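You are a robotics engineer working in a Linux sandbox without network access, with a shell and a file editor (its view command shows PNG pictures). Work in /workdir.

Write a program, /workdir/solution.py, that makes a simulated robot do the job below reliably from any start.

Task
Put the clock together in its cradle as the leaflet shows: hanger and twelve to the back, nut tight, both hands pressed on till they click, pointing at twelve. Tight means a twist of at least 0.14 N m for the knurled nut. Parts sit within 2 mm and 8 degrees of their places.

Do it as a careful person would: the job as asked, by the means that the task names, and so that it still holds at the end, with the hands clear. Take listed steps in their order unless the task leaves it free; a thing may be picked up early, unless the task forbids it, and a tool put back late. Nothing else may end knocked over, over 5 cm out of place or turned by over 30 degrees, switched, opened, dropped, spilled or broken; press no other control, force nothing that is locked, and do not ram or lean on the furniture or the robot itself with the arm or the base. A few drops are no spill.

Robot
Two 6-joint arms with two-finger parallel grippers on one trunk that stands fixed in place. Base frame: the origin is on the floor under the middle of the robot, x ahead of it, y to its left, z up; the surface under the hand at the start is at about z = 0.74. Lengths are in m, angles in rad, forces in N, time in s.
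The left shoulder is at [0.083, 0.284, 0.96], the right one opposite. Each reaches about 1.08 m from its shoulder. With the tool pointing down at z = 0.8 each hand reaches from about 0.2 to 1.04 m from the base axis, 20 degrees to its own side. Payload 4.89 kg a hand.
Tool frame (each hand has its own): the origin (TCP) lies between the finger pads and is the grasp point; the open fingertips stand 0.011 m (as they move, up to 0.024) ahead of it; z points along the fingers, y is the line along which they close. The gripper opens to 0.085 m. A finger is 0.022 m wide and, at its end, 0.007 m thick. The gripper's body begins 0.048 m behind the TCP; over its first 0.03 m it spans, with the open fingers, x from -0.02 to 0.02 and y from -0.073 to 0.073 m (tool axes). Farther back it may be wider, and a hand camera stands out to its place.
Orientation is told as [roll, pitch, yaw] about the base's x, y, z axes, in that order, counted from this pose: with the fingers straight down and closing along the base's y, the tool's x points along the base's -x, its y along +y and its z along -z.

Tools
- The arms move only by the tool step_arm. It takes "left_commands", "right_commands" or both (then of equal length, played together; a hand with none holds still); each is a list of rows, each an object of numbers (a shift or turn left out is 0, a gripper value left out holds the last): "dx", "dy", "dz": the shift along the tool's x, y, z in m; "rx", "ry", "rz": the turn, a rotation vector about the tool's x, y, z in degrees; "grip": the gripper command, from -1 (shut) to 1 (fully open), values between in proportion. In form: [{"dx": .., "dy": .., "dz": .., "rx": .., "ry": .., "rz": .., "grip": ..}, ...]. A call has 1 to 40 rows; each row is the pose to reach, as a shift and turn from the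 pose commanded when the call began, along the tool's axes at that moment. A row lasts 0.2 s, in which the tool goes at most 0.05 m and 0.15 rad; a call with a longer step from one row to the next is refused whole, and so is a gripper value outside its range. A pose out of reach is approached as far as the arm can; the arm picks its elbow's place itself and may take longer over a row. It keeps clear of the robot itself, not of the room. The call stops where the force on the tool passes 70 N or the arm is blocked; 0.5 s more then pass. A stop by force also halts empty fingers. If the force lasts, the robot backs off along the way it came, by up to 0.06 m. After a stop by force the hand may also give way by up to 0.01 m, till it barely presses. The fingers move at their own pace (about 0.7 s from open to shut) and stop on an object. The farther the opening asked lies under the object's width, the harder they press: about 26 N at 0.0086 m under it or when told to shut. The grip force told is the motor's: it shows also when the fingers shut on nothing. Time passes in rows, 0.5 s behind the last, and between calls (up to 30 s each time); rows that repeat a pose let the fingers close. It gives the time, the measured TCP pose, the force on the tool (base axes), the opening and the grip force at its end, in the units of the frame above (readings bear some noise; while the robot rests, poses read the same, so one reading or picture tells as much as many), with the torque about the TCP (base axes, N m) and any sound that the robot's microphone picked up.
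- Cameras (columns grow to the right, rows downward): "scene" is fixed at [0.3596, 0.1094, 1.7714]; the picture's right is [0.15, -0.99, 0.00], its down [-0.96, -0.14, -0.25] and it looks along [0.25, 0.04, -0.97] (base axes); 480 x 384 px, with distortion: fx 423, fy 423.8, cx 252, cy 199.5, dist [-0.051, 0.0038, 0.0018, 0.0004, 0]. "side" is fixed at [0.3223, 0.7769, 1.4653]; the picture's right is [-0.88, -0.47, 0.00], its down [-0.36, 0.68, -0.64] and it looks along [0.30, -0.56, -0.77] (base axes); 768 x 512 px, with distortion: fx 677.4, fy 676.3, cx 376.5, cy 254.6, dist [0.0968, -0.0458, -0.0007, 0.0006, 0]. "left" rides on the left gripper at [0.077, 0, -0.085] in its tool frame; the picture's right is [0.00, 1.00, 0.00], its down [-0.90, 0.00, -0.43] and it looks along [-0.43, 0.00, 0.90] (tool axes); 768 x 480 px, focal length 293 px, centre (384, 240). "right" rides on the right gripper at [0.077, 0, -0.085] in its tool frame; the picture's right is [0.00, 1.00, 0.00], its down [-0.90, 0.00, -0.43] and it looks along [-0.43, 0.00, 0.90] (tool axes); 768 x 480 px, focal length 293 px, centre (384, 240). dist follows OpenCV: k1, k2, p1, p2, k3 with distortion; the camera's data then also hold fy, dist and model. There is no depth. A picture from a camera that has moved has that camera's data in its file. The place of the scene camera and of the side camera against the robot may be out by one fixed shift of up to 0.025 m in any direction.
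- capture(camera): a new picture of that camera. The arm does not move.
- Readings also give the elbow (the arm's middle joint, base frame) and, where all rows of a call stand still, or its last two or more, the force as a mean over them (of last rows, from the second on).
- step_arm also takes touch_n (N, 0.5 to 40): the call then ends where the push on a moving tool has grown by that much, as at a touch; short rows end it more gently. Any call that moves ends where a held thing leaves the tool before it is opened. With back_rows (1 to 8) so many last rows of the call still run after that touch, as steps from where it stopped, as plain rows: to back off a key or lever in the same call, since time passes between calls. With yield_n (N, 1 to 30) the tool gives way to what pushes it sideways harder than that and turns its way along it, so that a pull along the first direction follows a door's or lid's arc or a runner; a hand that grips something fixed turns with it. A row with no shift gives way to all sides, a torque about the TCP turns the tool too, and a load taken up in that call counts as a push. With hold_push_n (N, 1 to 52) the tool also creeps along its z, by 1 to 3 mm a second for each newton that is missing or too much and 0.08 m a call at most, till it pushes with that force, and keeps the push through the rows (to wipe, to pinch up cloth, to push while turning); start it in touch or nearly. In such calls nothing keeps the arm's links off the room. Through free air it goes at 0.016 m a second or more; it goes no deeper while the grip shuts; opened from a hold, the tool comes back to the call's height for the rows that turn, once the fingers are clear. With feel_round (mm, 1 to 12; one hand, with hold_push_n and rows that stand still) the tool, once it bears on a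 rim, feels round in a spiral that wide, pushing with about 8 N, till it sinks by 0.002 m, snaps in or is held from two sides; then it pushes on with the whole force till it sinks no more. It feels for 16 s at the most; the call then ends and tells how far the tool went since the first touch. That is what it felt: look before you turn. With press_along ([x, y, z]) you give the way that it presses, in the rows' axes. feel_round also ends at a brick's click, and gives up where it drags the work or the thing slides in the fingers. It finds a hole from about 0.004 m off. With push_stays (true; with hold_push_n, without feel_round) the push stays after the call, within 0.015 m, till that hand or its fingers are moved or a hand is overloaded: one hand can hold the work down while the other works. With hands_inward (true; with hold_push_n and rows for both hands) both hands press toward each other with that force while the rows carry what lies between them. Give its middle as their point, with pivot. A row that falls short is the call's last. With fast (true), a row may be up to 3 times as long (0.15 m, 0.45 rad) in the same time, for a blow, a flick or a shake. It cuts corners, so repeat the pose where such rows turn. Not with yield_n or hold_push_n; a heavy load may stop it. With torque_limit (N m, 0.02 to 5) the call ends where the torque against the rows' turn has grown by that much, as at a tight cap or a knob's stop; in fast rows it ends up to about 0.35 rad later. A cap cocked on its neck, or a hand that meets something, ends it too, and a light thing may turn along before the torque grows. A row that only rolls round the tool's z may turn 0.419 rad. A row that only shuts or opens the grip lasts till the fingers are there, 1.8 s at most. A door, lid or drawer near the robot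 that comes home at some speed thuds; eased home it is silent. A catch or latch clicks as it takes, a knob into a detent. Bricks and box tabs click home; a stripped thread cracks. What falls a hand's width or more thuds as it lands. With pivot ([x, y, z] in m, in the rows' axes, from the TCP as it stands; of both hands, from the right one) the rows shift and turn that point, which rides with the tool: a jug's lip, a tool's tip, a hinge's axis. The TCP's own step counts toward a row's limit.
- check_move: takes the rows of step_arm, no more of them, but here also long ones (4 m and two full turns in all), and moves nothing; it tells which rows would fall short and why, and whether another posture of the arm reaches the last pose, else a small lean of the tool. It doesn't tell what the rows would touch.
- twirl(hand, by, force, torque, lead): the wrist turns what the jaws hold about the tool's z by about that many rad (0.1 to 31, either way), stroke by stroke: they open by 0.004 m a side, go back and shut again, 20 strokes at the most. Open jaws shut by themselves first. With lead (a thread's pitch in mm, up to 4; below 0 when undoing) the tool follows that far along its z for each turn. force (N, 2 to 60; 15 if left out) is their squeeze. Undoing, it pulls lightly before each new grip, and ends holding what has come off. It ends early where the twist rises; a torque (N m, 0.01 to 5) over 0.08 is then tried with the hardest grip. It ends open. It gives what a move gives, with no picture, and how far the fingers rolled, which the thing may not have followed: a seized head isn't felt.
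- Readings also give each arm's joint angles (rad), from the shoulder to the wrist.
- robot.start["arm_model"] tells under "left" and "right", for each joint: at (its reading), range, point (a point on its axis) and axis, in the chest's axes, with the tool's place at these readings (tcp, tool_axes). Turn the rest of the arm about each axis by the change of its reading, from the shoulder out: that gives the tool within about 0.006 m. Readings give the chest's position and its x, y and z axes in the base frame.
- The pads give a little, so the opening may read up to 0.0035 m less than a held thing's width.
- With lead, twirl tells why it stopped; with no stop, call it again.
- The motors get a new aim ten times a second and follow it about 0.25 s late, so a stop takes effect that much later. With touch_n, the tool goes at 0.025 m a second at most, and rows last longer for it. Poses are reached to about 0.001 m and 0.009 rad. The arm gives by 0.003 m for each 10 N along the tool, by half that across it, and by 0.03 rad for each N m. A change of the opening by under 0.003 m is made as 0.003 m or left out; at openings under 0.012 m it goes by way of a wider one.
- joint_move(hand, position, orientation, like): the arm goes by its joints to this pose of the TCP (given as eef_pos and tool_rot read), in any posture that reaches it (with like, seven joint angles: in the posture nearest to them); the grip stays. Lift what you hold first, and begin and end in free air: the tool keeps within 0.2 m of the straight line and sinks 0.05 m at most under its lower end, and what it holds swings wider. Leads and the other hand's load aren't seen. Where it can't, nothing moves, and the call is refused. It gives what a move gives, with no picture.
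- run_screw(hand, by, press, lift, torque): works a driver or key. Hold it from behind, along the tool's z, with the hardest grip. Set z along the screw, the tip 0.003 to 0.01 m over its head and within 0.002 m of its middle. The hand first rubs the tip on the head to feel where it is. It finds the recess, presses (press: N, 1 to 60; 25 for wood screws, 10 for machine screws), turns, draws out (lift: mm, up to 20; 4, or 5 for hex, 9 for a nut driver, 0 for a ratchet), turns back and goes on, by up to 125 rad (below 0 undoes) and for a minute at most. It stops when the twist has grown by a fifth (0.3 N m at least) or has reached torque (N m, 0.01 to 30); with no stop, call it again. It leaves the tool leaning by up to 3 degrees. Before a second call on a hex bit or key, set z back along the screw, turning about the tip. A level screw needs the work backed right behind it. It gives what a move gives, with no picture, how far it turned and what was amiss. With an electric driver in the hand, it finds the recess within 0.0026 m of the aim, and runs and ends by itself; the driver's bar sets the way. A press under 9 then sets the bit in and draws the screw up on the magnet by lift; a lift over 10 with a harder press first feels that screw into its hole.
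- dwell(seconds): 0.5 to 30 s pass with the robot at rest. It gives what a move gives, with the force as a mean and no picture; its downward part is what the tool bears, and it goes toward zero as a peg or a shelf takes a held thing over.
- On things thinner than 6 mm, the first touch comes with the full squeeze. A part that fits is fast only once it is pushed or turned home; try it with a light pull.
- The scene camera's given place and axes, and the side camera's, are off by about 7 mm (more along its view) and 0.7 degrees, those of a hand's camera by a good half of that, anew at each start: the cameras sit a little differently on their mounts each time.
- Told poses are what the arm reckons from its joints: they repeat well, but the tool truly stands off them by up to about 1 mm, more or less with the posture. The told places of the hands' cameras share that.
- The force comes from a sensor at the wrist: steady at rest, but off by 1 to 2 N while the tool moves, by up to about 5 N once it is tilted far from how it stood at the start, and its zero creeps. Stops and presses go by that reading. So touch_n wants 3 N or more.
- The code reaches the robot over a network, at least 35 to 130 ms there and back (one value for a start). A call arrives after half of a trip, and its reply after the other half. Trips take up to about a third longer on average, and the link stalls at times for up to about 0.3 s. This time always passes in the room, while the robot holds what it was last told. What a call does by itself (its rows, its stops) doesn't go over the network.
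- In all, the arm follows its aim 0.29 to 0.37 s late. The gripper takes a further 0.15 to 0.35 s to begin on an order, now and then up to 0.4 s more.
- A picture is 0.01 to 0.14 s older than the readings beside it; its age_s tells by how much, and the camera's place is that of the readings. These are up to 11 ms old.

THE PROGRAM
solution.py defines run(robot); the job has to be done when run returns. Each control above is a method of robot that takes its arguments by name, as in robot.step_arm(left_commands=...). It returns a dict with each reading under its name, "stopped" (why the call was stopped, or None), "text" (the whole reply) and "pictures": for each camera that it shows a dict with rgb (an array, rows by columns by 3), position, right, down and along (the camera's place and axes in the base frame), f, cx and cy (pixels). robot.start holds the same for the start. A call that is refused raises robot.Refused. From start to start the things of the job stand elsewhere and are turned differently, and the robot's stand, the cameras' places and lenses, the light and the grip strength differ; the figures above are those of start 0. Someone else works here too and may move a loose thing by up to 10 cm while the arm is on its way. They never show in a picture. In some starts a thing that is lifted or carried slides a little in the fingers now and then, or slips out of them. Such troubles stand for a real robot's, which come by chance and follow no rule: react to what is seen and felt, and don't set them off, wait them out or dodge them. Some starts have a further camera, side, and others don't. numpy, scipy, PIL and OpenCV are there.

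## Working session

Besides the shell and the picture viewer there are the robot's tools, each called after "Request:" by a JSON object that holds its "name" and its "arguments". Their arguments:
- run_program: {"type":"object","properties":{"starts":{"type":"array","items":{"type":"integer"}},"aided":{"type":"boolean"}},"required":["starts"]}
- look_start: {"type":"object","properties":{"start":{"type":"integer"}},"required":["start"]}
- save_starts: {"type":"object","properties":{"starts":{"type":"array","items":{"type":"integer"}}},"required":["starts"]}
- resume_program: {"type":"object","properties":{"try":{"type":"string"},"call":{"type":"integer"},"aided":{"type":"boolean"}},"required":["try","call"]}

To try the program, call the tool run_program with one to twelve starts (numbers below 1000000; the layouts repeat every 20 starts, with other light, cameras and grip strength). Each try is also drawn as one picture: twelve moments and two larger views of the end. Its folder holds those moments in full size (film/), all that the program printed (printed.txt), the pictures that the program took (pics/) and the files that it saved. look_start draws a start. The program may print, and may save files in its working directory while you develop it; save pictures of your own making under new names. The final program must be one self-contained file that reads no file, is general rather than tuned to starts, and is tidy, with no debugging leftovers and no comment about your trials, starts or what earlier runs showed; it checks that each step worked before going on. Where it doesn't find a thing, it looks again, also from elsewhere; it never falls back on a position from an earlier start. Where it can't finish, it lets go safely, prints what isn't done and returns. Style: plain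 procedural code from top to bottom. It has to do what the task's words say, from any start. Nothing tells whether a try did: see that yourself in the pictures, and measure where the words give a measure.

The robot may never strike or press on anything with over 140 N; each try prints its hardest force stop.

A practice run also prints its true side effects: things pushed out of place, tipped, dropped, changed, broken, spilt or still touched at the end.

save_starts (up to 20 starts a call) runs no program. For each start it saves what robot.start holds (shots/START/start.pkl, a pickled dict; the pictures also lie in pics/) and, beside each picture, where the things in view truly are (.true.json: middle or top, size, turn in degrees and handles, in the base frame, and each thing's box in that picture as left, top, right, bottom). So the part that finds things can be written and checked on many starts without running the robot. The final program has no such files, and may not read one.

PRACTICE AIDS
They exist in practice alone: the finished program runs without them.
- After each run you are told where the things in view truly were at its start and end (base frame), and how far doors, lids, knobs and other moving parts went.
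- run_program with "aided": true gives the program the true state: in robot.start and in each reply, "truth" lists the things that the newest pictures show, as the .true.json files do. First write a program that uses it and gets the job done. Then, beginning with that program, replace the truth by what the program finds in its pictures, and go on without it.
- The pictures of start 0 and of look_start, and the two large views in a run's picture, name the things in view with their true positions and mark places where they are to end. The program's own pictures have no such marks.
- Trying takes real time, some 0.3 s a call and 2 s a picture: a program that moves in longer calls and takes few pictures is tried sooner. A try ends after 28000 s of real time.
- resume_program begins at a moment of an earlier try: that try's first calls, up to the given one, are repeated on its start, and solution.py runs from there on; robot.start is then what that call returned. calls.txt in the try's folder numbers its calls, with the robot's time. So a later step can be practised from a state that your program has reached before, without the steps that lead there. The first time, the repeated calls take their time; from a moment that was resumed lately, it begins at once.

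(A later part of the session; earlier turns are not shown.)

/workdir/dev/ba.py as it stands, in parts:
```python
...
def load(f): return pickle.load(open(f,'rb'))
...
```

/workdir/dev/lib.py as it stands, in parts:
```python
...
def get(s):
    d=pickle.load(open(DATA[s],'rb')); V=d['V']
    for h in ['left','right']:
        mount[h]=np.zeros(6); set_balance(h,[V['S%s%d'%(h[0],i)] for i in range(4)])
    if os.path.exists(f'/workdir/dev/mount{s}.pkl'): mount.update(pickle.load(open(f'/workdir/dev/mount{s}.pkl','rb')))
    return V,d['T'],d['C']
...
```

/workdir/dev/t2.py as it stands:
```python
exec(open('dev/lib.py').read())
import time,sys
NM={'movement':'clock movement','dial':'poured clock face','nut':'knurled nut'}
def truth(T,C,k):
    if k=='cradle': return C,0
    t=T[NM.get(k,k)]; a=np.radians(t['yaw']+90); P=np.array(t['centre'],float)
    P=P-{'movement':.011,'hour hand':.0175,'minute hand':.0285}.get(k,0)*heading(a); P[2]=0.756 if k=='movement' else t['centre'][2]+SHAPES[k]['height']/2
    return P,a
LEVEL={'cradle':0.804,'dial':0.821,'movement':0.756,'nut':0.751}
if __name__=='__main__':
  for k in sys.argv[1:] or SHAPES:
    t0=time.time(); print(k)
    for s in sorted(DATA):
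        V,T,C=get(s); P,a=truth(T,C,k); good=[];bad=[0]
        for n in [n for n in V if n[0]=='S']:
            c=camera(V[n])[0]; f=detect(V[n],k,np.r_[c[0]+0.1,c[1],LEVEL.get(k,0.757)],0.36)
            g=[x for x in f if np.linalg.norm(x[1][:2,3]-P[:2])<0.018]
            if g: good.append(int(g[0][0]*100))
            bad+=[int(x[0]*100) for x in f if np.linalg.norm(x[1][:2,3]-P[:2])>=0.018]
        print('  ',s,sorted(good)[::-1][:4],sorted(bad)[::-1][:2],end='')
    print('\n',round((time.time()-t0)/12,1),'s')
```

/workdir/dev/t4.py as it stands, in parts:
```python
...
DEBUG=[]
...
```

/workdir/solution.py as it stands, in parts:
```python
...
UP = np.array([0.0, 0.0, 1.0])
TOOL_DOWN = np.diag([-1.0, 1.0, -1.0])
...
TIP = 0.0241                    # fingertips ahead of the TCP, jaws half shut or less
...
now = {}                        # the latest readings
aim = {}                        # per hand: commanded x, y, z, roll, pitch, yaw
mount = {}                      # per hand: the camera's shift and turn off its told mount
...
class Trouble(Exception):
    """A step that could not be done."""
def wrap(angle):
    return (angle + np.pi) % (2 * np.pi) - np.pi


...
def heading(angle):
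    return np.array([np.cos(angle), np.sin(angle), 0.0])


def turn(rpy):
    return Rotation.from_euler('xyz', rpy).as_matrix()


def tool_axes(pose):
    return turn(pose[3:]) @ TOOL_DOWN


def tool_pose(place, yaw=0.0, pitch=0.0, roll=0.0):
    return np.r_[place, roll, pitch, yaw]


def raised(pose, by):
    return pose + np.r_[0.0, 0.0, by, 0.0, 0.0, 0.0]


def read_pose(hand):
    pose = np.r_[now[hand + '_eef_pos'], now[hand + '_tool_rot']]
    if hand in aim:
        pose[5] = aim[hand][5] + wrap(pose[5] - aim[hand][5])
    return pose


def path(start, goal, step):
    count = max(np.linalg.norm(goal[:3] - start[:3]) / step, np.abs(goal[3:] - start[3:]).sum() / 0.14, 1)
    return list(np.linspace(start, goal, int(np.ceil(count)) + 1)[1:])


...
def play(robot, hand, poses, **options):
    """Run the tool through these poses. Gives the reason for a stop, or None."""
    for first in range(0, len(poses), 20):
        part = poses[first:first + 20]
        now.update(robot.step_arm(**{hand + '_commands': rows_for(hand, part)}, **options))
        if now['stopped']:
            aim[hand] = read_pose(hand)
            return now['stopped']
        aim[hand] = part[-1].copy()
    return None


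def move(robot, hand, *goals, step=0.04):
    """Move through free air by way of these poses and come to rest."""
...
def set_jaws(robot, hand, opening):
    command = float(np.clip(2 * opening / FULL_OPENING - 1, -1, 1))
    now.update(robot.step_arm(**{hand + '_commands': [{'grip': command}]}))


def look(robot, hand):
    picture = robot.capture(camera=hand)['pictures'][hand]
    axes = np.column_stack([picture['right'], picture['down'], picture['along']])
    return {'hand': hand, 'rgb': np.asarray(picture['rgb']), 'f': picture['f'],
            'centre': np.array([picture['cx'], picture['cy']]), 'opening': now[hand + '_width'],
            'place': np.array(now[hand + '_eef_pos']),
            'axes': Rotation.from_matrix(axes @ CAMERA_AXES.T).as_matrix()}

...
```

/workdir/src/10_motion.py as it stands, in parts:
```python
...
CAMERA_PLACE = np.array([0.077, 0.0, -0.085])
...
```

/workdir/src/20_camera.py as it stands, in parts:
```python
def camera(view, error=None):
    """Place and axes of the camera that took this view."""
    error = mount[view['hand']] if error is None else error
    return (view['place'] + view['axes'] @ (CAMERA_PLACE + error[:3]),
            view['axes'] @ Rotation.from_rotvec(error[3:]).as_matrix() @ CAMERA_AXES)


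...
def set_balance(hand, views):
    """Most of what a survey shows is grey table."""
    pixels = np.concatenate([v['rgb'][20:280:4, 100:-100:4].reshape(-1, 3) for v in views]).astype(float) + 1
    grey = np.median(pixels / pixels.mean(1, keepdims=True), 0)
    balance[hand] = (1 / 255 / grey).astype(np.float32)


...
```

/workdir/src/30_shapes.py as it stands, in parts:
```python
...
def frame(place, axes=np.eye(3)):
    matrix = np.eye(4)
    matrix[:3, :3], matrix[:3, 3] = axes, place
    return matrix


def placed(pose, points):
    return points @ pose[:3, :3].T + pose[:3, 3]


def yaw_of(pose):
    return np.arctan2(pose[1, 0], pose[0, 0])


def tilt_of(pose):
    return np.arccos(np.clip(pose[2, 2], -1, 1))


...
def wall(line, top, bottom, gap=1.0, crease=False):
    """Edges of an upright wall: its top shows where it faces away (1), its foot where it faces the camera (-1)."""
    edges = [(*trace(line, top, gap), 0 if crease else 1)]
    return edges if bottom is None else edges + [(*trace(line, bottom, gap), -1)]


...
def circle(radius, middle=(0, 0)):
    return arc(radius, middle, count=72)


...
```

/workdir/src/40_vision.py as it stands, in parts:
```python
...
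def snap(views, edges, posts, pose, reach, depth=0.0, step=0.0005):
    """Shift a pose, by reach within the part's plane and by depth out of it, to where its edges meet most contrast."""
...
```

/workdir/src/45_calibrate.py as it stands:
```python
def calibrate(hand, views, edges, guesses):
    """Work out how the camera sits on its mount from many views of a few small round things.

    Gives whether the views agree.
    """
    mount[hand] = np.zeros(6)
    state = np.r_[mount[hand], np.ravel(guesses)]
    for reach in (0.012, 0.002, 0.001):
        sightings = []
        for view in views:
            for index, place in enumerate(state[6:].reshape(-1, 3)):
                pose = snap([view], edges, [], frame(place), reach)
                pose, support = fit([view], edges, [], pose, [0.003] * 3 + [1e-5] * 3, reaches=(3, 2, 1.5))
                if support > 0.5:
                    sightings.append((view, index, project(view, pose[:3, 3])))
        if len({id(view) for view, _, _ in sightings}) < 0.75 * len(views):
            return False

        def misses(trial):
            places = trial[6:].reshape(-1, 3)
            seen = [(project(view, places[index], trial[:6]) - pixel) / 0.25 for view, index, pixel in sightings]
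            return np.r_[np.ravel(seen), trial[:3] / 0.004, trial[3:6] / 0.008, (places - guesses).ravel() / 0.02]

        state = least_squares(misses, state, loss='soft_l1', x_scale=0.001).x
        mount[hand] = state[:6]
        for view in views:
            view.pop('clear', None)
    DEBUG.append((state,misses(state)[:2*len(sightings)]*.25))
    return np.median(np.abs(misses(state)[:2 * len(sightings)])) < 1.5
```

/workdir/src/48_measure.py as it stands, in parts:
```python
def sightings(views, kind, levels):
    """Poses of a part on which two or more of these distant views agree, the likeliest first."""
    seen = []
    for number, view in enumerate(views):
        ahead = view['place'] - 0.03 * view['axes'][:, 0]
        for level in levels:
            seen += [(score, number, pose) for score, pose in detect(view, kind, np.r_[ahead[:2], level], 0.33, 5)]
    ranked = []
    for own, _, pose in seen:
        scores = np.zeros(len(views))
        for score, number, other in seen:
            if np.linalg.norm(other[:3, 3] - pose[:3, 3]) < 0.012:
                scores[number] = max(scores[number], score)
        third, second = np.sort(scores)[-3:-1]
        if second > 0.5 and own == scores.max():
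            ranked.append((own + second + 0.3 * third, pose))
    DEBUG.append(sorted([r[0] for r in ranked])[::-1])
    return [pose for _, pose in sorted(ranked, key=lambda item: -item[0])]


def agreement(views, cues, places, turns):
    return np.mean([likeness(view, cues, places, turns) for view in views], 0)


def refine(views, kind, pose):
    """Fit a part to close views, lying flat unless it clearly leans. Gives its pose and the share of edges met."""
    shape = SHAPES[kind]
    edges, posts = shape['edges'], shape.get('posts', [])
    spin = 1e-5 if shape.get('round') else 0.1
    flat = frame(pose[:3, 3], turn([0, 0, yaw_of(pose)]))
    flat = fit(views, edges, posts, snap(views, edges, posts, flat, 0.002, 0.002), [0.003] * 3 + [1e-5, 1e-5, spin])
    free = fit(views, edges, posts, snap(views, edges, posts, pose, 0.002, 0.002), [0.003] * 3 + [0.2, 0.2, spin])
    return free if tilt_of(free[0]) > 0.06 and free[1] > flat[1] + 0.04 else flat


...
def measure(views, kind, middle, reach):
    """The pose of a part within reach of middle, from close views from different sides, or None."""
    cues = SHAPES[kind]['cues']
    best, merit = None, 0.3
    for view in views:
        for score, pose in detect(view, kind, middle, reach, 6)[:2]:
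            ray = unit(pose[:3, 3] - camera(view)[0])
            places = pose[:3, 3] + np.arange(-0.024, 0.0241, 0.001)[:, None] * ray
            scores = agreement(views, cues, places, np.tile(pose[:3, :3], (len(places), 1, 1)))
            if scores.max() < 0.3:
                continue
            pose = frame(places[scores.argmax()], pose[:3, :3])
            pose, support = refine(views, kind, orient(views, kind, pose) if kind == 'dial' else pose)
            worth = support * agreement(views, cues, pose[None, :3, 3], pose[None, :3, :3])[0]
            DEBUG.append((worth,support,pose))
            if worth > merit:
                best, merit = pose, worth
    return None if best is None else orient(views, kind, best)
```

```bash
cd /workdir
python3 - <<'E'
s=open('src/48_measure.py').read()
s=s.replace("best, merit = None, 0.3","best, merit = None, 0.35")
s=s.replace("worth = support * agreement(views, cues, pose[None, :3, 3], pose[None, :3, :3])[0]","worth = support * max(0, agreement(views, cues, pose[None, :3, 3], pose[None, :3, :3])[0]) ** 0.5")
s=s.replace("tilt_of(free[0]) > 0.06 and free[1] > flat[1] + 0.04","tilt_of(free[0]) > SHAPES[kind].get('level', 0.06) and free[1] > flat[1] + 0.04").replace("SHAPES[kind].get('level', 0.06)","(0.2 if shape.get('round') else 0.05)")
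s=s.replace("    DEBUG.append(sorted([r[0] for r in ranked])[::-1])\n","").replace("            DEBUG.append((worth,support,pose))\n","")
open('src/48_measure.py','w').write(s)
s=open('src/45_calibrate.py').read()
s=s.replace("    DEBUG.append((state,misses(state)[:2*len(sightings)]*.25))\n","    log('cal', hand, mount[hand] * 1000, len(sightings), np.sqrt(np.mean(misses(state)[:2 * len(sightings)] ** 2)) * .25)\n")
open('src/45_calibrate.py','w').write(s)
E
cat > src/50_find.py <<'E'


BASES = {'left': np.array([0.06, 0.42]), 'right': np.array([0.06, -0.42])}
PARKING = {'left': tool_pose([0.4, 0.66, 1.06]), 'right': tool_pose([0.4, -0.6, 1.06])}
TRAVEL_HEIGHT = 0.92
SURVEY_HEIGHT = 1.05
LEVELS = {'cradle': [0.804], 'dial': [0.821], 'nut': [0.751]}       # where the top faces usually are
CALIBRATION_VIEWS = [((0, 0, 0.12), 0, 0), ((0.03, 0.06, 0.13), 60, 0), ((0, 0, 0.045), 120, 0),
                     ((0, 0, 0.075), 80, 28), ((0, 0, 0.075), 80, -28), ((0, 0, 0.075), 0, -28),
                     ((0, 0, 0.075), 0, 28), ((0, 0, 0.045), 0, 0), ((0.03, -0.06, 0.13), -60, 0),
                     ((0, 0, 0.045), -110, 0)]       # the target in the tool's axes, yaw, pitch

world = {}                      # where each part was last seen


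def go(robot, hand, *goals, step=0.04):
    stop = move(robot, hand, *goals, step=step)
    if stop:
        raise Trouble(f'the {hand} arm stopped: {stop}')


def travel(robot, hand, goal, height=TRAVEL_HEIGHT):
    """Go up, across and down to a pose."""
    if np.linalg.norm(goal[:2] - aim[hand][:2]) < 0.03:
        return go(robot, hand, goal)
    go(robot, hand, *(raised(pose, max(0, height - pose[2])) for pose in (aim[hand], goal)), goal)


def park(robot, hand):
    if np.linalg.norm(aim[hand][:3] - PARKING[hand][:3]) > 0.03:
        travel(robot, hand, PARKING[hand], PARKING[hand][2])


def survey(robot, offset=0.0):
    """Views of the whole table from high up."""
    park(robot, 'left')
    views = []
    for x, y in ((0.46, -0.2), (0.46, -0.45), (0.62, -0.45), (0.62, -0.2), (0.62, 0.05), (0.56, 0.27), (0.46, 0.05)):
        travel(robot, 'right', tool_pose([x + offset, y - offset, SURVEY_HEIGHT], 8 * offset), SURVEY_HEIGHT)
        views.append(look(robot, 'right'))
    return views


def find_parts(robot):
    views = survey(robot)
    set_balance('right', views)
    for kind in SHAPES:
        for pose in sightings(views, kind, LEVELS.get(kind, [0.757])):
            if all(np.linalg.norm(pose[:2, 3] - other[:2, 3]) > (0.055 if name == 'movement' else 0.014)
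                   for name, other in world.items()):
                world[kind] = pose
                break
        log(kind, world.get(kind))


def calibrate_camera(robot, hand, kind):
    views = []
    for target, yaw, pitch in CALIBRATION_VIEWS:
        pose = tool_pose(world[kind][:3, 3], np.radians(yaw), np.radians(pitch))
        pose[:3] -= tool_axes(pose) @ target
        if views:
            move(robot, hand, pose)
        else:
            travel(robot, hand, pose)
        views.append(look(robot, hand))
    if hand not in balance:
        set_balance(hand, views)
    if kind == 'dial':
        dial = measure([views[0], views[1], views[8]], kind, world[kind][:3, 3], 0.12)
        return calibrate(hand, views, wall(circle(2.7), 0, None, 0.5, True),
                         placed(dial, np.array([0.08 * heading(np.pi / 6 * hour) for hour in range(1, 12, 2)])))
    return calibrate(hand, views, SHAPES[kind]['edges'], world[kind][None, :3, 3])


def views_from_above(robot, hand, place, yaw, height=0.11):
    views = []
    side = np.sign(aim[hand][5] - yaw) or 1
    for swing in (side, -side):
        travel(robot, hand, tool_pose(place + height * UP, yaw + swing))
        views.append(look(robot, hand))
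    return views


def locate(robot, hand, kind, yaw=0.0):
    """Look closely at a part from two sides and note its pose. Gives the views."""
    for _ in range(3):
        expected = world[kind][:3, 3]
        views = views_from_above(robot, hand, expected, yaw)
        pose = measure(views, kind, expected, 0.12)
        log('locate', kind, pose)
        if pose is not None:
            world[kind] = pose
            if np.linalg.norm(pose[:2, 3] - expected[:2]) < 0.025:
                return views
    raise Trouble(f'the {kind} was not found')
E
cat > src/60_handle.py <<'E'


def tool_frame(hand):
    return frame(np.array(now[hand + '_eef_pos']), tool_axes(read_pose(hand)))


def pose_of(tool, near_yaw):
    roll, pitch, yaw = Rotation.from_matrix(tool[:3, :3] @ TOOL_DOWN).as_euler('xyz')
    return tool_pose(tool[:3, 3], near_yaw + wrap(yaw - near_yaw), pitch, roll)


def settle(robot, hand, goal, tolerance=0.00015):
    """Bring the tool very near a pose. The arm ignores small steps, so each try comes down anew."""
    for _ in range(6):
        go(robot, hand, raised(goal, 0.006), goal, step=0.01)
        miss = read_pose(hand) - goal
        log('settle', miss * 1000)
        if np.linalg.norm(miss[:2]) < tolerance:
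            return


def lower(robot, hand, goal, touch=4.0, step=0.004):
    """Go straight toward a pose till something is felt. Gives whether something was."""
    return play(robot, hand, path(aim[hand], goal, step) + [goal], touch_n=touch) is not None


def in_hand(robot, hand, kind, held):
    """Look at the held part. Gives its pose in the tool's frame and the share of its edges seen."""
    view, shape = look(robot, hand), SHAPES[kind]
    tool = frame(view['place'], view['axes'])
    edges = shape['edges'] + shape.get('hanger', [])
    pose = snap([view], edges, shape.get('posts', []), tool @ held, 0.003)
    spin = 1e-5 if shape.get('round') else 0.1
    pose, support = fit([view], edges, shape.get('posts', []), pose, [0.002, 0.001, 0.0003, 0.01, 0.03, spin], tool[:3, :3])
    log('in hand', kind, (np.linalg.inv(tool) @ pose)[:3, 3] * 1000, 'was', held[:3, 3] * 1000, 'tilt', np.degrees(tilt_of(pose)), 'support', support)
    keep(kind + ' in hand', view, pose)
    return np.linalg.inv(tool) @ pose, support


GRIPS = {'movement': (0.008, -0.003), 'rubber washer': (0.026, 0.0035), 'brass washer': (0.021, 0.003),
         'nut': (0.021, 0.0052), 'hour hand': (0.0144, 0.0045), 'minute hand': (0.0144, 0.0045)}    # width, depth


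def pick(robot, hand, kind, yaw_for):
    """Take a part from above. Gives its pose in the tool's frame."""
    width, depth = GRIPS[kind]
    set_jaws(robot, hand, width + 0.014)
    views = locate(robot, hand, kind)
    part = world[kind]
    yaw = yaw_for(part)
    lean = Rotation.align_vectors([part[:3, 2]], [UP])[0].as_matrix()

    def above(gap):
        return pose_of(frame(world[kind][:3, 3] + (TIP + gap) * part[:3, 2], lean @ turn([0, 0, yaw]) @ TOOL_DOWN), yaw)

    go(robot, hand, above(0.07), above(0.04 if kind == 'movement' else 0.015))
    views.append(look(robot, hand))
    world[kind], support = refine(views, kind, part)
    log('refined', world[kind], support)
    if lower(robot, hand, above(-depth)):
        log('touched on the way down')
    view = look(robot, hand)
    log('grip miss', (read_pose(hand) - above(-depth)) * 1000)
    set_jaws(robot, hand, 0)
    held = np.linalg.inv(tool_frame(hand)) @ world[kind]
    go(robot, hand, raised(aim[hand], 0.02), step=0.01)
    return in_hand(robot, hand, kind, held)[0]
E
cat > dev/harness.py <<'E'


# ---- development harness
import pickle, time as _time, os
np.set_printoptions(precision=2, suppress=True, linewidth=220)
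KEPT = []
def _fmt(a):
    if isinstance(a, np.ndarray) and a.shape == (4, 4):
        return '%s yaw %.1f tilt %.1f' % (a[:3, 3] * 1000, np.degrees(yaw_of(a)), np.degrees(tilt_of(a)))
    if isinstance(a, (float, np.floating)): return '%.3f' % a
    return str(a)
def log(*a): print('[%d]' % Proxy.n, *map(_fmt, a))
def keep(name, view, pose=None):
    KEPT.append((Proxy.n, name, {k: v for k, v in view.items() if k in ('hand', 'rgb', 'f', 'centre', 'opening', 'place', 'axes')}, pose))
class Proxy:
    n = 0
    def __init__(s, r): s.r = r; s.start = r.start; s.Refused = r.Refused; s.f = open('trace.txt', 'w')
    def __getattr__(s, name):
        def call(**k):
            try: o = getattr(s.r, name)(**k)
            except s.r.Refused as e:
                log('REFUSED', name, str(e)[:200]); raise
            Proxy.n += 1
            if name not in ('capture', 'check_move'):
                h = k.get('hand') or ('left' if 'left_commands' in k else 'right')
                line = '%d %s %s t%.1f p%s r%s F%s M%s w%.1f g%.0f %s' % (Proxy.n, name, h[0], o['time'], np.array(o[h + '_eef_pos']) * 1000, np.degrees(o[h + '_tool_rot']), np.array(o[h + '_wrist_force']), np.array(o[h + '_moment']), o[h + '_width'] * 1000, o[h + '_grip_force'], {a: b for a, b in k.items() if 'commands' not in a and a != 'hand'} or '')
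                extra = [l for l in o['text'].split('\n') if not l.startswith(('left_', 'right_', 'time', 'chest'))]
                s.f.write(line + ' | ' + ' '.join(extra) + '\n'); s.f.flush()
                if o['stopped'] or any(w in o['text'] for w in ('click', 'thud', 'crack', 'sound', 'heard')) or name == 'twirl' or VERBOSE: print('   ', line, '|', ' '.join(extra)[:400])
            return o
        return call
VERBOSE = False
STATE = ('aim', 'mount', 'balance', 'world', 'now')
def checkpoint(name, **more):
    d = {k: {a: b for a, b in globals()[k].items() if a not in ('pictures', 'truth')} for k in STATE}
    pickle.dump((Proxy.n, d, more), open('cp_%s.pkl' % name.replace(' ', '_'), 'wb')); log('checkpoint', name)
def restore(path):
    Proxy.n, d, more = pickle.load(open(path, 'rb'))
    for k in STATE: globals()[k].update(d[k])
    return more
def run(robot):
    try: main(Proxy(robot))
    finally: pickle.dump((KEPT, mount, balance), open('kept.pkl', 'wb'))
E
cat > dev/build.sh <<'E'
#!/bin/bash
# build.sh main.py : dev build
cd /workdir; (cat src/[1-8]*.py; cat $1; cat dev/harness.py) > solution.py; python3 -m py_compile solution.py && echo built
E
chmod +x dev/build.sh
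cat > dev/m1.py <<'E'


def put(robot, hand, held, target, yaw, gap):
    return raised(pose_of(target @ np.linalg.inv(held), yaw), gap)

def main(robot):
    now.update(robot.start)
    for hand in ('left', 'right'):
        aim[hand], mount[hand] = read_pose(hand), np.zeros(6)
    find_parts(robot)
    log(calibrate_camera(robot, 'right', 'rubber washer'))
    locate(robot, 'right', 'dial')
    locate(robot, 'right', 'cradle')
    checkpoint('ready')
    def yaw_for(part):
        away = part[:2, 3] - world['cradle'][:2, 3]
        a = np.arctan2(away[1], away[0])
        return min((wrap(a), wrap(a + np.pi)), key=abs)
    held = pick(robot, 'right', 'movement', yaw_for)
    seat = frame(world['cradle'][:3, 3] + 0.016 * UP, turn([0, 0, yaw_of(world['cradle'])]))
    goal = put(robot, 'right', held, seat, 0.6, 0)
    travel(robot, 'right', raised(goal, 0.03))
    held, s = in_hand(robot, 'right', 'movement', held)
    goal = put(robot, 'right', held, seat, 0.6, 0)
    settle(robot, 'right', raised(goal, 0.01))
    checkpoint('over', held=held, goal=goal)
    lower(robot, 'right', raised(goal, -0.004))
    log('lowered', (read_pose('right') - goal) * 1000)
    in_hand(robot, 'right', 'movement', held)
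    set_jaws(robot, 'right', 0.03)
    go(robot, 'right', raised(aim['right'], 0.05))
    world['movement'] = seat
    locate(robot, 'right', 'movement')
    checkpoint('movement')
E
dev/build.sh dev/m1.py
```

```text
built
```

Request:
{"name": "run_program", "arguments": {"starts": [1]}}

```text
start 1: the program ran to its end; ended at 115 s after 72 calls; force stops 0; side effects: none; picture: runs/008_start1/film.png
truly, at the start (base frame, m): clock movement middle [0.603, 0.015, 0.763], turned 23.0 degrees; rubber washer middle [0.492, -0.085, 0.756], turned -95.0 degrees; poured clock face middle [0.53, 0.257, 0.818], turned -86.0 degrees; brass washer middle [0.488, -0.14, 0.756], turned -95.0 degrees; knurled nut middle [0.425, -0.277, 0.744], turned -167.0 degrees; hour hand middle [0.598, -0.119, 0.758], turned -95.0 degrees; minute hand middle [0.604, -0.18, 0.758], turned -95.0 degrees; dial rest middle [0.53, 0.257, 0.777], turned -114.0 degrees; clock parts board middle [0.555, -0.146, 0.747], turned -95.0 degrees; leaflet middle [0.847, 0.188, 0.873], turned -103.0 degrees
truly, at the end (base frame, m): clock movement middle [0.646, 0.12, 0.825], turned -90.0 degrees; rubber washer middle [0.492, -0.085, 0.756], turned -95.0 degrees; poured clock face middle [0.53, 0.257, 0.818], turned -86.0 degrees; brass washer middle [0.488, -0.14, 0.756], turned -95.0 degrees; knurled nut middle [0.425, -0.277, 0.744], turned -167.0 degrees; hour hand middle [0.598, -0.119, 0.758], turned -95.0 degrees; minute hand middle [0.604, -0.18, 0.758], turned -95.0 degrees; dial rest middle [0.53, 0.257, 0.777], turned -114.0 degrees; leaflet middle [0.847, 0.188, 0.873], turned -103.0 degrees; clock parts board middle [0.555, -0.146, 0.747], turned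 -95.0 degrees
[15] cradle [629.9  122.47 804.  ] yaw 0.0 tilt 0.0
[15] movement [599.9   5.9 757. ] yaw 20.0 tilt 0.0
[15] dial [527.7  260.75 821.  ] yaw 0.0 tilt 0.0
[15] rubber washer [486.92 -83.8  757.  ] yaw 0.0 tilt 0.0
[15] brass washer [ 483.   -138.32  757.  ] yaw -4.1 tilt 31.5
[15] nut None
[15] hour hand [ 575.7 -115.1  757. ] yaw -6.0 tilt 0.0
[15] minute hand [ 570.7 -175.7  757. ] yaw -3.0 tilt 0.0
[35] cal right [-3.81 -2.38  1.12 -2.17 -3.78  2.95] 10 0.151
[35] True
[39] locate dial [529.91 257.19 820.15] yaw 4.0 tilt 0.0
[43] locate cradle [635.35 120.25 802.67] yaw 0.1 tilt 0.0
[43] checkpoint ready
[48] locate movement [607.89   5.62 755.24] yaw 113.2 tilt 0.0
[50] refined [607.91   5.57 755.12] yaw 113.2 tilt 0.0 0.829
[52] grip miss [-0.01  0.63  0.18 -4.    1.    1.29]
[55] in hand movement [ 0.59 -0.1  27.25] was [ 0.54 -0.15 27.28] tilt 0.577 support 0.941
[58] in hand movement [ 0.4  -0.04 27.29] was [ 0.59 -0.1  27.25] tilt 0.697 support 0.816
[59] settle [-0.45 -0.    0.14 -1.32  0.67  3.04]
[60] settle [-0.45 -0.1   0.24 -1.32  0.67  3.04]
[61] settle [ 0.55  0.1  -0.56 -1.32  0.67 -5.96]
[62] settle [ 0.65 -0.   -0.46 -1.32  0.67 -5.96]
[63] settle [-0.15  0.2   0.44 -1.32  0.67  3.04]
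[64] settle [-0.25  0.2  -0.46 -1.32  0.67  3.04]
[64] checkpoint over
    65 step_arm r t105.9 p[635.4 120.6 844.3] r[  0.    -0.29 -36.78] F[0.  0.3 1.5] M[-0.04  0.01  0.  ] w7.5 g20 {'touch_n': 4.0} | right joints allow a turn about the tool's z of: [1.745, -4.189] stopped in row 5 (right hand): the force on the tool changed by as much as was asked; the commanded pose now lies on the row's line, as far along as the tool got
[65] lowered [-0.15  0.5  -1.66 -1.32  0.67  3.04]
[66] in hand movement [ 0.39  0.14 27.31] was [ 0.4  -0.04 27.29] tilt 0.628 support 0.800
[72] locate movement [635.71 120.6  816.82] yaw 0.4 tilt 0.0
[72] checkpoint movement
```

```bash
cd /workdir; cat >> dev/harness.py <<'E'
_look = look
def look(robot, hand):
    v = _look(robot, hand); keep('view', v); return v
E
cat > dev/e1.py <<'E'


def main(robot):
    restore('/workdir/runs/008_start1/cp_movement.pkl'); h='right'
    base=aim[h].copy(); base[5]=0.5; go(robot,h,base); base=aim[h].copy()
    def rd(): return (read_pose(h)-base)*1000
    for i in range(1,16):
        play(robot,h,[base+np.r_[i*.0002,0,0,0,0,0]]*3); print('step',round(i*.2,1),rd())
    for i in range(0,16):
        g=base+np.r_[i*.0002,0,0,0,0,0]
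        play(robot,h,[raised(g,.006)]*2+[g]*4); print('detour',round(i*.2,1),rd())
    for i in range(0,8):
        g=base+np.r_[0,i*.0002,0,0,0,0]
        play(robot,h,[g+np.r_[.004,.004,.006,.02,.02,.02]]*2+[g]*4); print('detour2 y',round(i*.2,1),rd())
    for i in range(0,8):
        g=base+np.r_[0,0,0,0,i*.002,0]
        play(robot,h,[g+np.r_[.004,.004,.006,.02,.02,.02]]*2+[g]*4); print('detour2 pitch',i*2,rd())
E
dev/build.sh dev/e1.py; cat runs/008_start1/calls.txt | tail -3; tail -2 runs/008_start1/trace.txt
```

```text
built
70 110.8 s capture
71 114.9 s step_arm
72 114.9 s capture
69 step_arm r t110.7 p[635.6 120.3 928.6] r[  0.    -0.17 -57.3 ] F[0.3 0.2 0.2] M[-0.03  0.05  0.  ] w30.4 g0  | right joints allow a turn about the tool's z of: [1.396, -4.538]
71 step_arm r t114.9 p[635.7 120.4 928.7] r[ 0.11  0.11 57.12] F[0.4 0.1 0.2] M[-0.01  0.07  0.  ] w30.4 g0  | right joints allow a turn about the tool's z of: [3.316, -2.618]
```

Request:
{"name": "resume_program", "arguments": {"try": "008_start1", "call": 72}}

```text
start 1: the program ran to its end; ended at 197 s after 48 calls; force stops 0; side effects: none; picture: runs/009_start1/film.png
truly, at the start (base frame, m): clock movement middle [0.603, 0.015, 0.763], turned 23.0 degrees; rubber washer middle [0.492, -0.085, 0.756], turned -95.0 degrees; poured clock face middle [0.53, 0.257, 0.818], turned -86.0 degrees; brass washer middle [0.488, -0.14, 0.756], turned -95.0 degrees; knurled nut middle [0.425, -0.277, 0.744], turned -167.0 degrees; hour hand middle [0.598, -0.119, 0.758], turned -95.0 degrees; minute hand middle [0.604, -0.18, 0.758], turned -95.0 degrees; dial rest middle [0.53, 0.257, 0.777], turned -114.0 degrees; clock parts board middle [0.555, -0.146, 0.747], turned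 -95.0 degrees; leaflet middle [0.847, 0.188, 0.873], turned -103.0 degrees
truly, at the end (base frame, m): clock movement middle [0.646, 0.12, 0.825], turned -90.0 degrees; rubber washer middle [0.492, -0.085, 0.756], turned -95.0 degrees; poured clock face middle [0.53, 0.257, 0.818], turned -86.0 degrees; brass washer middle [0.488, -0.14, 0.756], turned -95.0 degrees; knurled nut middle [0.425, -0.277, 0.744], turned -167.0 degrees; hour hand middle [0.598, -0.119, 0.758], turned -95.0 degrees; minute hand middle [0.604, -0.18, 0.758], turned -95.0 degrees; dial rest middle [0.53, 0.257, 0.777], turned -114.0 degrees; leaflet middle [0.847, 0.188, 0.873], turned -103.0 degrees; clock parts board middle [0.555, -0.146, 0.747], turned -95.0 degrees
step 0.2 [0.01 0.18 0.07 0.72 0.72 2.6 ]
step 0.4 [0.01 0.18 0.07 0.72 0.72 2.6 ]
step 0.6 [ 1.11 -0.32 -0.23  0.72  0.72  2.6 ]
step 0.8 [ 1.11 -0.32 -0.13  0.72  0.72  2.6 ]
step 1.0 [ 1.11 -0.32 -0.13  0.72  0.72  2.6 ]
step 1.2 [ 1.11 -0.32 -0.13  0.72  0.72  2.6 ]
step 1.4 [ 1.11 -0.32 -0.13  0.72  0.72  2.6 ]
step 1.6 [ 1.71 -0.02  0.17  0.72  0.72  2.6 ]
step 1.8 [ 1.71 -0.02  0.17  0.72  0.72  2.6 ]
step 2.0 [ 1.71 -0.02  0.17  0.72  0.72  2.6 ]
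step 2.2 [ 1.71 -0.02  0.17  0.72  0.72  2.6 ]
step 2.4 [ 2.81 -0.52 -0.13  0.72  0.72  2.6 ]
step 2.6 [ 2.81 -0.52 -0.03  0.72  0.72  2.6 ]
step 2.8 [ 2.81 -0.52 -0.03  0.72  0.72  2.6 ]
step 3.0 [ 2.81 -0.52 -0.03  0.72  0.72  2.6 ]
detour 0.0 [ 0.11 -0.22 -0.13  0.72  0.72  2.6 ]
detour 0.2 [ 0.01 -0.32 -0.43  0.72  0.72  2.6 ]
detour 0.4 [ 0.61 -0.22 -0.33  0.72  0.72  2.6 ]
detour 0.6 [ 0.51 -0.22  0.07  0.72  0.72  2.6 ]
detour 0.8 [ 1.41  0.18 -0.03  0.72  0.72  2.6 ]
detour 1.0 [1.31 0.08 0.17 0.72 0.72 2.6 ]
detour 1.2 [1.31 0.08 0.17 0.72 0.72 2.6 ]
detour 1.4 [ 1.91 -0.62 -0.23  0.72  0.72  2.6 ]
detour 1.6 [ 2.21 -0.12 -0.03  0.72  0.72  2.6 ]
detour 1.8 [ 2.11 -0.22 -0.13  0.72  0.72  2.6 ]
detour 2.0 [ 2.01 -0.22 -0.33  0.72  0.72  2.6 ]
detour 2.2 [ 3.41  0.18 -0.03  0.72  0.72  2.6 ]
detour 2.4 [ 3.41  0.18 -0.13  0.72  0.72  2.6 ]
detour 2.6 [ 3.41  0.18 -0.33  0.72  0.72  2.6 ]
detour 2.8 [ 3.41  0.18 -0.53  0.72  0.72  2.6 ]
detour 3.0 [ 3.81 -0.12 -0.43  0.72  0.72  2.6 ]
detour2 y 0.0 [ 0.61 -0.42  0.07 -3.28 -1.28  0.6 ]
detour2 y 0.2 [ 0.61  0.18 -0.13 -3.28 -1.28 -1.4 ]
detour2 y 0.4 [ 0.61  0.68  0.37 -3.28  0.72 -1.4 ]
detour2 y 0.6 [ 0.61  0.58  0.17 -3.28  0.72 -1.4 ]
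detour2 y 0.8 [ 0.41  0.88 -0.13 -4.28  0.72  0.6 ]
detour2 y 1.0 [ 0.91  0.68 -0.13  2.72 -1.28  0.6 ]
detour2 y 1.2 [ 0.51  1.28  0.27  0.72 -3.28 -1.4 ]
detour2 y 1.4 [ 0.31  1.38  0.37 -1.28  0.72 -3.4 ]
detour2 pitch 0 [ 0.51  0.08 -0.03 -1.28  0.72 -1.4 ]
detour2 pitch 2 [ 0.41  0.18 -0.03  0.72  2.72  2.6 ]
detour2 pitch 4 [0.11 0.38 0.27 0.72 0.72 2.6 ]
detour2 pitch 6 [ 0.61 -0.02  0.17  0.72  2.72  2.6 ]
detour2 pitch 8 [-0.09 -0.12 -0.53  0.72  7.72  0.6 ]
detour2 pitch 10 [ 0.11 -0.02 -0.03  0.72  5.72  0.6 ]
detour2 pitch 12 [ 0.01 -0.02 -0.03  0.72 10.72  3.6 ]
detour2 pitch 14 [ 0.51  0.18  0.27 -4.28 13.72  2.6 ]
```

```bash
cd /workdir; cat > src/70_dial.py <<'E'


PINCH_RADIUS = 0.08             # of the TCP from the dial's middle
LEVEL_POSTURE = [0.5, 0.2, 0.0, 1.9, 0.53, -1.57]       # tool level, wrist above it
DOWN_POSTURE = [0.13, 0.09, 0.0, 1.71, 1.8, 1.57, 0.13]
SWAP_PLACE = [0.58, -0.1, 1.16]                         # free air in which the wrist can turn over


def level_pose(middle, way, skew, side):
    """The level tool heading this way, with the rim of a dial at middle between its fingers."""
    return tool_pose(middle - PINCH_RADIUS * heading(way - skew), way - side * np.pi / 2, 0.0, side * np.pi / 2)


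def backed(pose, by):
    return pose - np.r_[by * tool_axes(pose)[:, 2], 0.0, 0.0, 0.0]


def room_round(pose, obstacles):
    """The least gap between the level tool and these upright posts, each given as place and radius."""
    body = [((0, 0, -back), 0.045 if back < 0.16 else 0.06) for back in np.arange(0.06, 0.27, 0.02)]
    body.append((CAMERA_PLACE, 0.04))
    places = pose[:3] + np.array([point for point, _ in body]) @ tool_axes(pose).T
    radii = np.array([radius for _, radius in body])
    return min(np.min(np.linalg.norm(places[:, :2] - place[:2], axis=1) - radii) - radius for place, radius in obstacles)


def ease_of(pose):
    """How far the level tool is from where the right arm cramps or comes near the trunk."""
    way = tool_axes(pose)[:, 2]
    wrist = pose[:3] - 0.242 * way
    out = wrist[:2] - BASES['right']
    bend = wrap(np.arctan2(way[1], way[0]) - np.arctan2(out[1], out[0]))
    return min(wrist[0] - 0.25, 0.86 - np.linalg.norm(out), 0.15 * (1.25 - abs(bend - 0.13)))


def dial_plans(start, end):
    """Ways to pinch the dial's rim so that it can be taken from start to end, the roomiest first."""
    spin = wrap(yaw_of(end) - yaw_of(start))
    cradle, rest = (end[:3, 3], 0.05), (start[:3, 3], 0.05)
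    loose = [(world[kind][:3, 3], 0.0) for kind in ('brass washer', 'nut', 'hour hand', 'minute hand') if kind in world]
    plans = []
    for side in (1, -1):
        for way in np.radians(np.arange(-30, 91, 5)):
            for skew in np.radians(np.arange(-40, 41, 10)):
                take = level_pose(start[:3, 3], way, skew, side)
                leave = level_pose(end[:3, 3], way + spin, skew, side)
                poses = [backed(take, 0.045), *np.linspace(take, leave, 5), backed(leave, 0.045)]
                room = min(min(room_round(pose, [cradle]) for pose in poses), min(ease_of(pose) for pose in poses),
                           min(room_round(pose, [rest] + loose) for pose in poses[-2:]))
                plans.append((min(room, 0.04) + 0.1 * room - 0.015 * abs(skew) + 0.002 * side, (way, skew, side), room))
    plans.sort(key=lambda plan: -plan[0])
    log('plan', np.degrees(plans[0][1][:2]), plans[0][1][2], plans[0][2])
    return [plan for _, plan, room in plans if room > 0]
E
cat > dev/t8.py <<'E'
import glob,json
for f in sorted(glob.glob('/workdir/src/[1-7]*.py')): exec(compile(open(f).read(),f,'exec'))
def log(*a): print(*a)
np.set_printoptions(precision=3,suppress=True)
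CR=json.load(open('dev/cradles.json'))
for s in range(20):
    T={}
    for f in glob.glob(f'shots/{s}/pics/*.true.json'):
        d=json.load(open(f)); d=d if isinstance(d,list) else d.get('things',d)
        for t in d: T[t['name']]=t
    C=np.r_[np.round((np.array(CR[str(s)])-[.035,.02])/.05)*.05+[.035,.02],.8225]
    d=T['poured clock face']; D=frame(d['centre'],turn([0,0,np.radians(d['yaw']+90)]))
    world.clear()
    for k,n in (('nut','knurled nut'),('hour hand','hour hand'),('minute hand','minute hand'),('brass washer','brass washer')):
        if n in T: world[k]=frame(T[n]['centre'])
    print(s,C[:2],D[:2,3],d['yaw']+90,end=' '); p=dial_plans(D,frame(C))
E
python3 dev/t8.py
```

```text
0 [0.685 0.17 ] [0.574 0.388] 46.0 plan [65.  0.] 1 0.044999999999999984
1 [0.635 0.12 ] [0.53  0.257] 4.0 plan [55. 40.] 1 0.036734682805790314
2 [0.635 0.17 ] [0.645 0.463] 27.0 plan [50. 30.] 1 0.040276630799748164
3 [0.735 0.07 ] [0.694 0.279] -1.0 plan [20.  0.] 1 0.044999999999999984
4 [ 0.685 -0.03 ] [0.618 0.271] 13.0 plan [30.  0.] 1 0.04500000000000001
5 [0.735 0.02 ] [0.683 0.277] 55.0 plan [60.  0.] 1 0.04278923552401182
6 [0.585 0.02 ] [0.487 0.212] 13.0 plan [60. 10.] 1 0.0382033335772681
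7 [0.685 0.02 ] [0.577 0.266] 62.0 plan [75.  0.] 1 0.04499999999999996
8 [0.685 0.17 ] [0.657 0.432] 30.0 plan [45.  0.] 1 0.0401444486818513
9 [ 0.635 -0.03 ] [0.555 0.225] 54.0 plan [75. 10.] 1 0.038532242919490034
10 [ 0.685 -0.03 ] [0.641 0.192] 31.0 plan [40.  0.] 1 0.0449999999999999
11 [0.735 0.17 ] [0.662 0.362] 1.0 plan [30.  0.] 1 0.04500000000000001
12 [0.685 0.12 ] [0.604 0.343] 1.0 plan [35.  0.] 1 0.042909143713323106
13 [ 0.735 -0.03 ] [0.756 0.149] 15.0 plan [20.  0.] 1 0.039692483319130445
14 [0.785 0.07 ] [0.732 0.29 ] -2.0 plan [20.  0.] 1 0.04500000000000004
15 [0.685 0.12 ] [0.606 0.312] 49.0 plan [65.  0.] 1 0.0445469224979963
16 [0.685 0.07 ] [0.604 0.272] 15.0 plan [35.  0.] 1 0.045000000000000095
17 [0.735 0.07 ] [0.715 0.297] 38.0 plan [45.  0.] 1 0.04209899841830842
18 [0.635 0.17 ] [0.527 0.448] -8.0 plan [65. 30.] 1 0.01832803631640602
19 [0.685 0.17 ] [0.638 0.34 ] 51.0 plan [65. 20.] 1 0.03914527009370044
```

```bash
cd /workdir; cat >> src/70_dial.py <<'E'


def turn_wrist(robot, goal, posture):
    now.update(robot.joint_move(hand='right', position=goal[:3].tolist(), orientation=goal[3:].tolist(), like=posture))
    aim['right'] = goal.copy()
    aim['right'] = read_pose('right')


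def watch_post(place):
    """The pose from which the left camera looks straight down on a place."""
    pose = tool_pose(place + 0.2 * UP, -0.5, 0.4445)
    pose[:3] -= tool_axes(pose) @ (CAMERA_PLACE + mount['left'][:3])
    return pose


def watch_dial(robot, held):
    """Look at the held dial with the left camera. Gives its pose in the right tool's frame."""
    view = look(robot, 'left')
    tool = tool_frame('right')
    pose = snap([view], SHAPES['dial']['edges'], [], tool @ held, 0.006, 0.002)
    pose, support = fit([view], SHAPES['dial']['edges'], [], pose, [0.003] * 3 + [0.05] * 3)
    log('dial seen', pose, 'expected', tool @ held, support)
    keep('dial', view, pose)
    return np.linalg.inv(tool) @ pose
E
cat > dev/m2.py <<'E'


PIN_TOP = 0.030
SEATS = {'rubber washer': 0.002, 'dial': 0.008, 'brass washer': 0.0096, 'nut': 0.0166, 'hour hand': 0.023, 'minute hand': 0.030}

def put(held, target, yaw):
    return pose_of(target @ np.linalg.inv(held), yaw)

def on_shaft(level):
    return frame(world['movement'][:3, 3] + level * UP, turn([0, 0, yaw_of(world['cradle'])]))

def upright(held, place, yaw):
    """Tool pose that puts a held part's top middle at place."""
    pose = tool_pose(place, yaw)
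    pose[:3] -= tool_axes(pose) @ held[:3, 3]
    return pose

def seat_movement(robot):
    def yaw_for(part):
        away = part[:2, 3] - world['cradle'][:2, 3]
        a = np.arctan2(away[1], away[0])
        return min((wrap(a), wrap(a + np.pi)), key=abs)
    held = pick(robot, 'right', 'movement', yaw_for)
    seat = frame(world['cradle'][:3, 3] + 0.0145 * UP, turn([0, 0, yaw_of(world['cradle'])]))
    goal = put(held, seat, 0.6)
    travel(robot, 'right', raised(goal, 0.03))
    held, s = in_hand(robot, 'right', 'movement', held)
    goal = put(held, seat, 0.6)
    go(robot, 'right', raised(goal, 0.012))
    lower(robot, 'right', raised(goal, -0.004))
    log('lowered', (read_pose('right') - goal) * 1000)
    set_jaws(robot, 'right', 0.03)
    go(robot, 'right', raised(aim['right'], 0.05))
    world['movement'] = seat
    locate(robot, 'right', 'movement')
    checkpoint('movement')

def washer(robot, kind):
    held = pick(robot, 'right', kind, lambda part: 0.0)
    h = SHAPES[kind]['height']
    travel(robot, 'right', upright(held, on_shaft(PIN_TOP + h + 0.012)[:3, 3], 0.0))
    held, s = in_hand(robot, 'right', kind, held)
    goal = upright(held, on_shaft(SEATS[kind])[:3, 3], 0.0)
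    lower(robot, 'right', raised(goal, -0.002))
    log('lowered', (read_pose('right') - goal) * 1000)
    in_hand(robot, 'right', kind, held)
    set_jaws(robot, 'right', GRIPS[kind][0] + 0.01)
    go(robot, 'right', raised(aim['right'], 0.05))
    look(robot, 'right')
    checkpoint(kind)

def dial(robot):
    park(robot, 'right')
    log(calibrate_camera(robot, 'left', 'dial'))
    shaft = world['movement']
    views = locate(robot, 'left', 'movement')
    go(robot, 'left', watch_post(on_shaft(0.008)[:3, 3]))
    views.append(look(robot, 'left'))
    world['movement'], support = refine(views, 'movement', world['movement'])
    log('left movement', world['movement'], support)
    end = on_shaft(0.008)
    world['movement'] = shaft
    checkpoint('watch', end=end)
    dial2(robot, end)

def dial2(robot, end):
    middle = frame([0, 0, -0.0025])
    way, skew, side = dial_plans(world['dial'] @ middle, end @ middle)[0]
    take = level_pose(world['dial'][:3, 3] - 0.0025 * UP, way, skew, side)
    go(robot, 'right', tool_pose(SWAP_PLACE))
    swap = np.r_[SWAP_PLACE, level_pose(np.zeros(3), 0.6, 0, side)[3:]]
    turn_wrist(robot, swap, LEVEL_POSTURE + [side * 1.57])
    log(now['right_joint angles'])
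    set_jaws(robot, 'right', 0.024)
    go(robot, 'right', raised(backed(take, 0.045), 0.17), backed(take, 0.045))
    log(now['right_joint angles'])
    lower(robot, 'right', take, step=0.005)
    log('miss', (read_pose('right') - take) * 1000)
    set_jaws(robot, 'right', 0)
    held = np.linalg.inv(tool_frame('right')) @ world['dial']
    go(robot, 'right', raised(aim['right'], 0.045), step=0.01)
    checkpoint('lifted', end=end, held=held)
    yaw = aim['right'][5]
    for gap in (0.04, 0.033, 0.033, 0.018, 0.018):
        go(robot, 'right', raised(put(held, end, yaw), gap), step=0.02)
        held = watch_dial(robot, held)
    goal = put(held, end, yaw)
    lower(robot, 'right', raised(goal, -0.002), touch=3)
    log('lowered', (read_pose('right') - goal) * 1000)
    watch_dial(robot, held)
    set_jaws(robot, 'right', 0.02)
    watch_dial(robot, held)
    go(robot, 'right', backed(aim['right'], 0.045), step=0.015)
    park(robot, 'left')
    go(robot, 'right', raised(aim['right'], 0.17), swap)
    turn_wrist(robot, tool_pose(SWAP_PLACE), DOWN_POSTURE)
    checkpoint('dial')

def main(robot):
    global VERBOSE
    now.update(robot.start)
    for hand in ('left', 'right'):
        aim[hand], mount[hand] = read_pose(hand), np.zeros(6)
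    find_parts(robot)
    log(calibrate_camera(robot, 'right', 'rubber washer'))
    locate(robot, 'right', 'dial')
    locate(robot, 'right', 'cradle')
    checkpoint('ready')
    seat_movement(robot)
    washer(robot, 'rubber washer')
    dial(robot)
    washer(robot, 'brass washer')
E
dev/build.sh dev/m2.py
```

```text
built
```

Request:
{"name": "run_program", "arguments": {"starts": [1], "aided": true}}

```text
start 1: the program crashed; ended at 169 s after 107 calls; force stops 0; side effects: none; picture: runs/010_start1/film.png
truly, at the start (base frame, m): clock movement middle [0.603, 0.015, 0.763], turned 23.0 degrees; rubber washer middle [0.492, -0.085, 0.756], turned -95.0 degrees; poured clock face middle [0.53, 0.257, 0.818], turned -86.0 degrees; brass washer middle [0.488, -0.14, 0.756], turned -95.0 degrees; knurled nut middle [0.425, -0.277, 0.744], turned -167.0 degrees; hour hand middle [0.598, -0.119, 0.758], turned -95.0 degrees; minute hand middle [0.604, -0.18, 0.758], turned -95.0 degrees; dial rest middle [0.53, 0.257, 0.777], turned -114.0 degrees; clock parts board middle [0.555, -0.146, 0.747], turned -95.0 degrees; leaflet middle [0.847, 0.188, 0.873], turned -103.0 degrees
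truly, at the end (base frame, m): clock movement middle [0.646, 0.12, 0.825], turned -90.0 degrees; rubber washer middle [0.634, 0.12, 0.819], turned -96.0 degrees; poured clock face middle [0.53, 0.257, 0.818], turned -86.0 degrees; brass washer middle [0.488, -0.14, 0.756], turned -95.0 degrees; knurled nut middle [0.425, -0.277, 0.744], turned -167.0 degrees; hour hand middle [0.598, -0.119, 0.758], turned -95.0 degrees; minute hand middle [0.604, -0.18, 0.758], turned -95.0 degrees; dial rest middle [0.53, 0.257, 0.777], turned -114.0 degrees; leaflet middle [0.847, 0.188, 0.873], turned -103.0 degrees; clock parts board middle [0.555, -0.146, 0.747], turned -95.0 degrees
9  0.46 26.9 ] tilt 0.710 support 0.913
[58] in hand movement [ 0.78  0.04 26.65] was [ 0.92  0.1  26.74] tilt 0.838 support 0.840
    60 step_arm r t98.4 p[636.  119.7 844.7] r[ -0.52  -0.11 -37.18] F[0.6 0.3 0.8] M[0.   0.04 0.  ] w7.5 g20 {'touch_n': 4.0} | right joints allow a turn about the tool's z of: [1.745, -4.189] stopped in row 5 (right hand): the force on the tool changed by as much as was asked; the commanded pose now lies on the row's line, as far along as the tool got
[60] lowered [-0.   -0.26  0.01  3.77 -0.67 -0.38]
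[66] locate movement [635.62 119.98 817.56] yaw -0.1 tilt 0.0
[66] checkpoint movement
[71] locate rubber washer [492.64 -85.06 756.67] yaw -0.0 tilt 0.0
[73] refined [492.6  -85.04 756.26] yaw -0.0 tilt 0.0 0.928
[75] grip miss [-0.6   0.24  0.54 -2.   -0.    0.  ]
[78] in hand rubber washer [-1.15 -0.09 21.2 ] was [-0.6  -0.2  21.14] tilt 0.373 support 0.593
[80] in hand rubber washer [-1.62 -0.02 21.29] was [-1.15 -0.09 21.2 ] tilt 2.262 support 0.554
    81 step_arm r t131.7 p[634.  120.2 841.6] r[-0.11  0.    0.  ] F[ 0.8 -0.1  1.3] M[0.03 0.1  0.  ] w26.0 g20 {'touch_n': 4.0} | right joints allow a turn about the tool's z of: [2.443, -3.491] stopped in row 12 (right hand): the force on the tool changed by as much as was asked; the commanded pose now lies on the row's line, as far along as the tool got
[81] lowered [-0.    0.2   0.75 -2.    0.    0.  ]
[82] in hand rubber washer [-1.79  0.2  21.32] was [-1.62 -0.02 21.29] tilt 1.390 support 0.559
[85] checkpoint rubber washer
Traceback (most recent call last):
  File "solution.py", line 964, in run
    try: main(Proxy(robot))
         ~~~~^^^^^^^^^^^^^^
  File "solution.py", line 921, in main
    dial(robot)
    ~~~~^^^^^^^
  File "solution.py", line 864, in dial
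    log(calibrate_camera(robot, 'left', 'dial'))
        ~~~~~~~~~~~~~~~~^^^^^^^^^^^^^^^^^^^^^^^
  File "solution.py", line 642, in calibrate_camera
    placed(dial, np.array([0.08 * heading(np.pi / 6 * hour) for hour in range(1, 12, 2)])))
    ~~~~~~^^^^^^^^^^^^^^^^^^^^^^^^^^^^^^^^^^^^^^^^^^^^^^^^^^^^^^^^^^^^^^^^^^^^^^^^^^^^^^^^
  File "solution.py", line 188, in placed
    return points @ pose[:3, :3].T + pose[:3, 3]
                    ~~~~^^^^^^^^
TypeError: 'NoneType' object is not subscriptable
```

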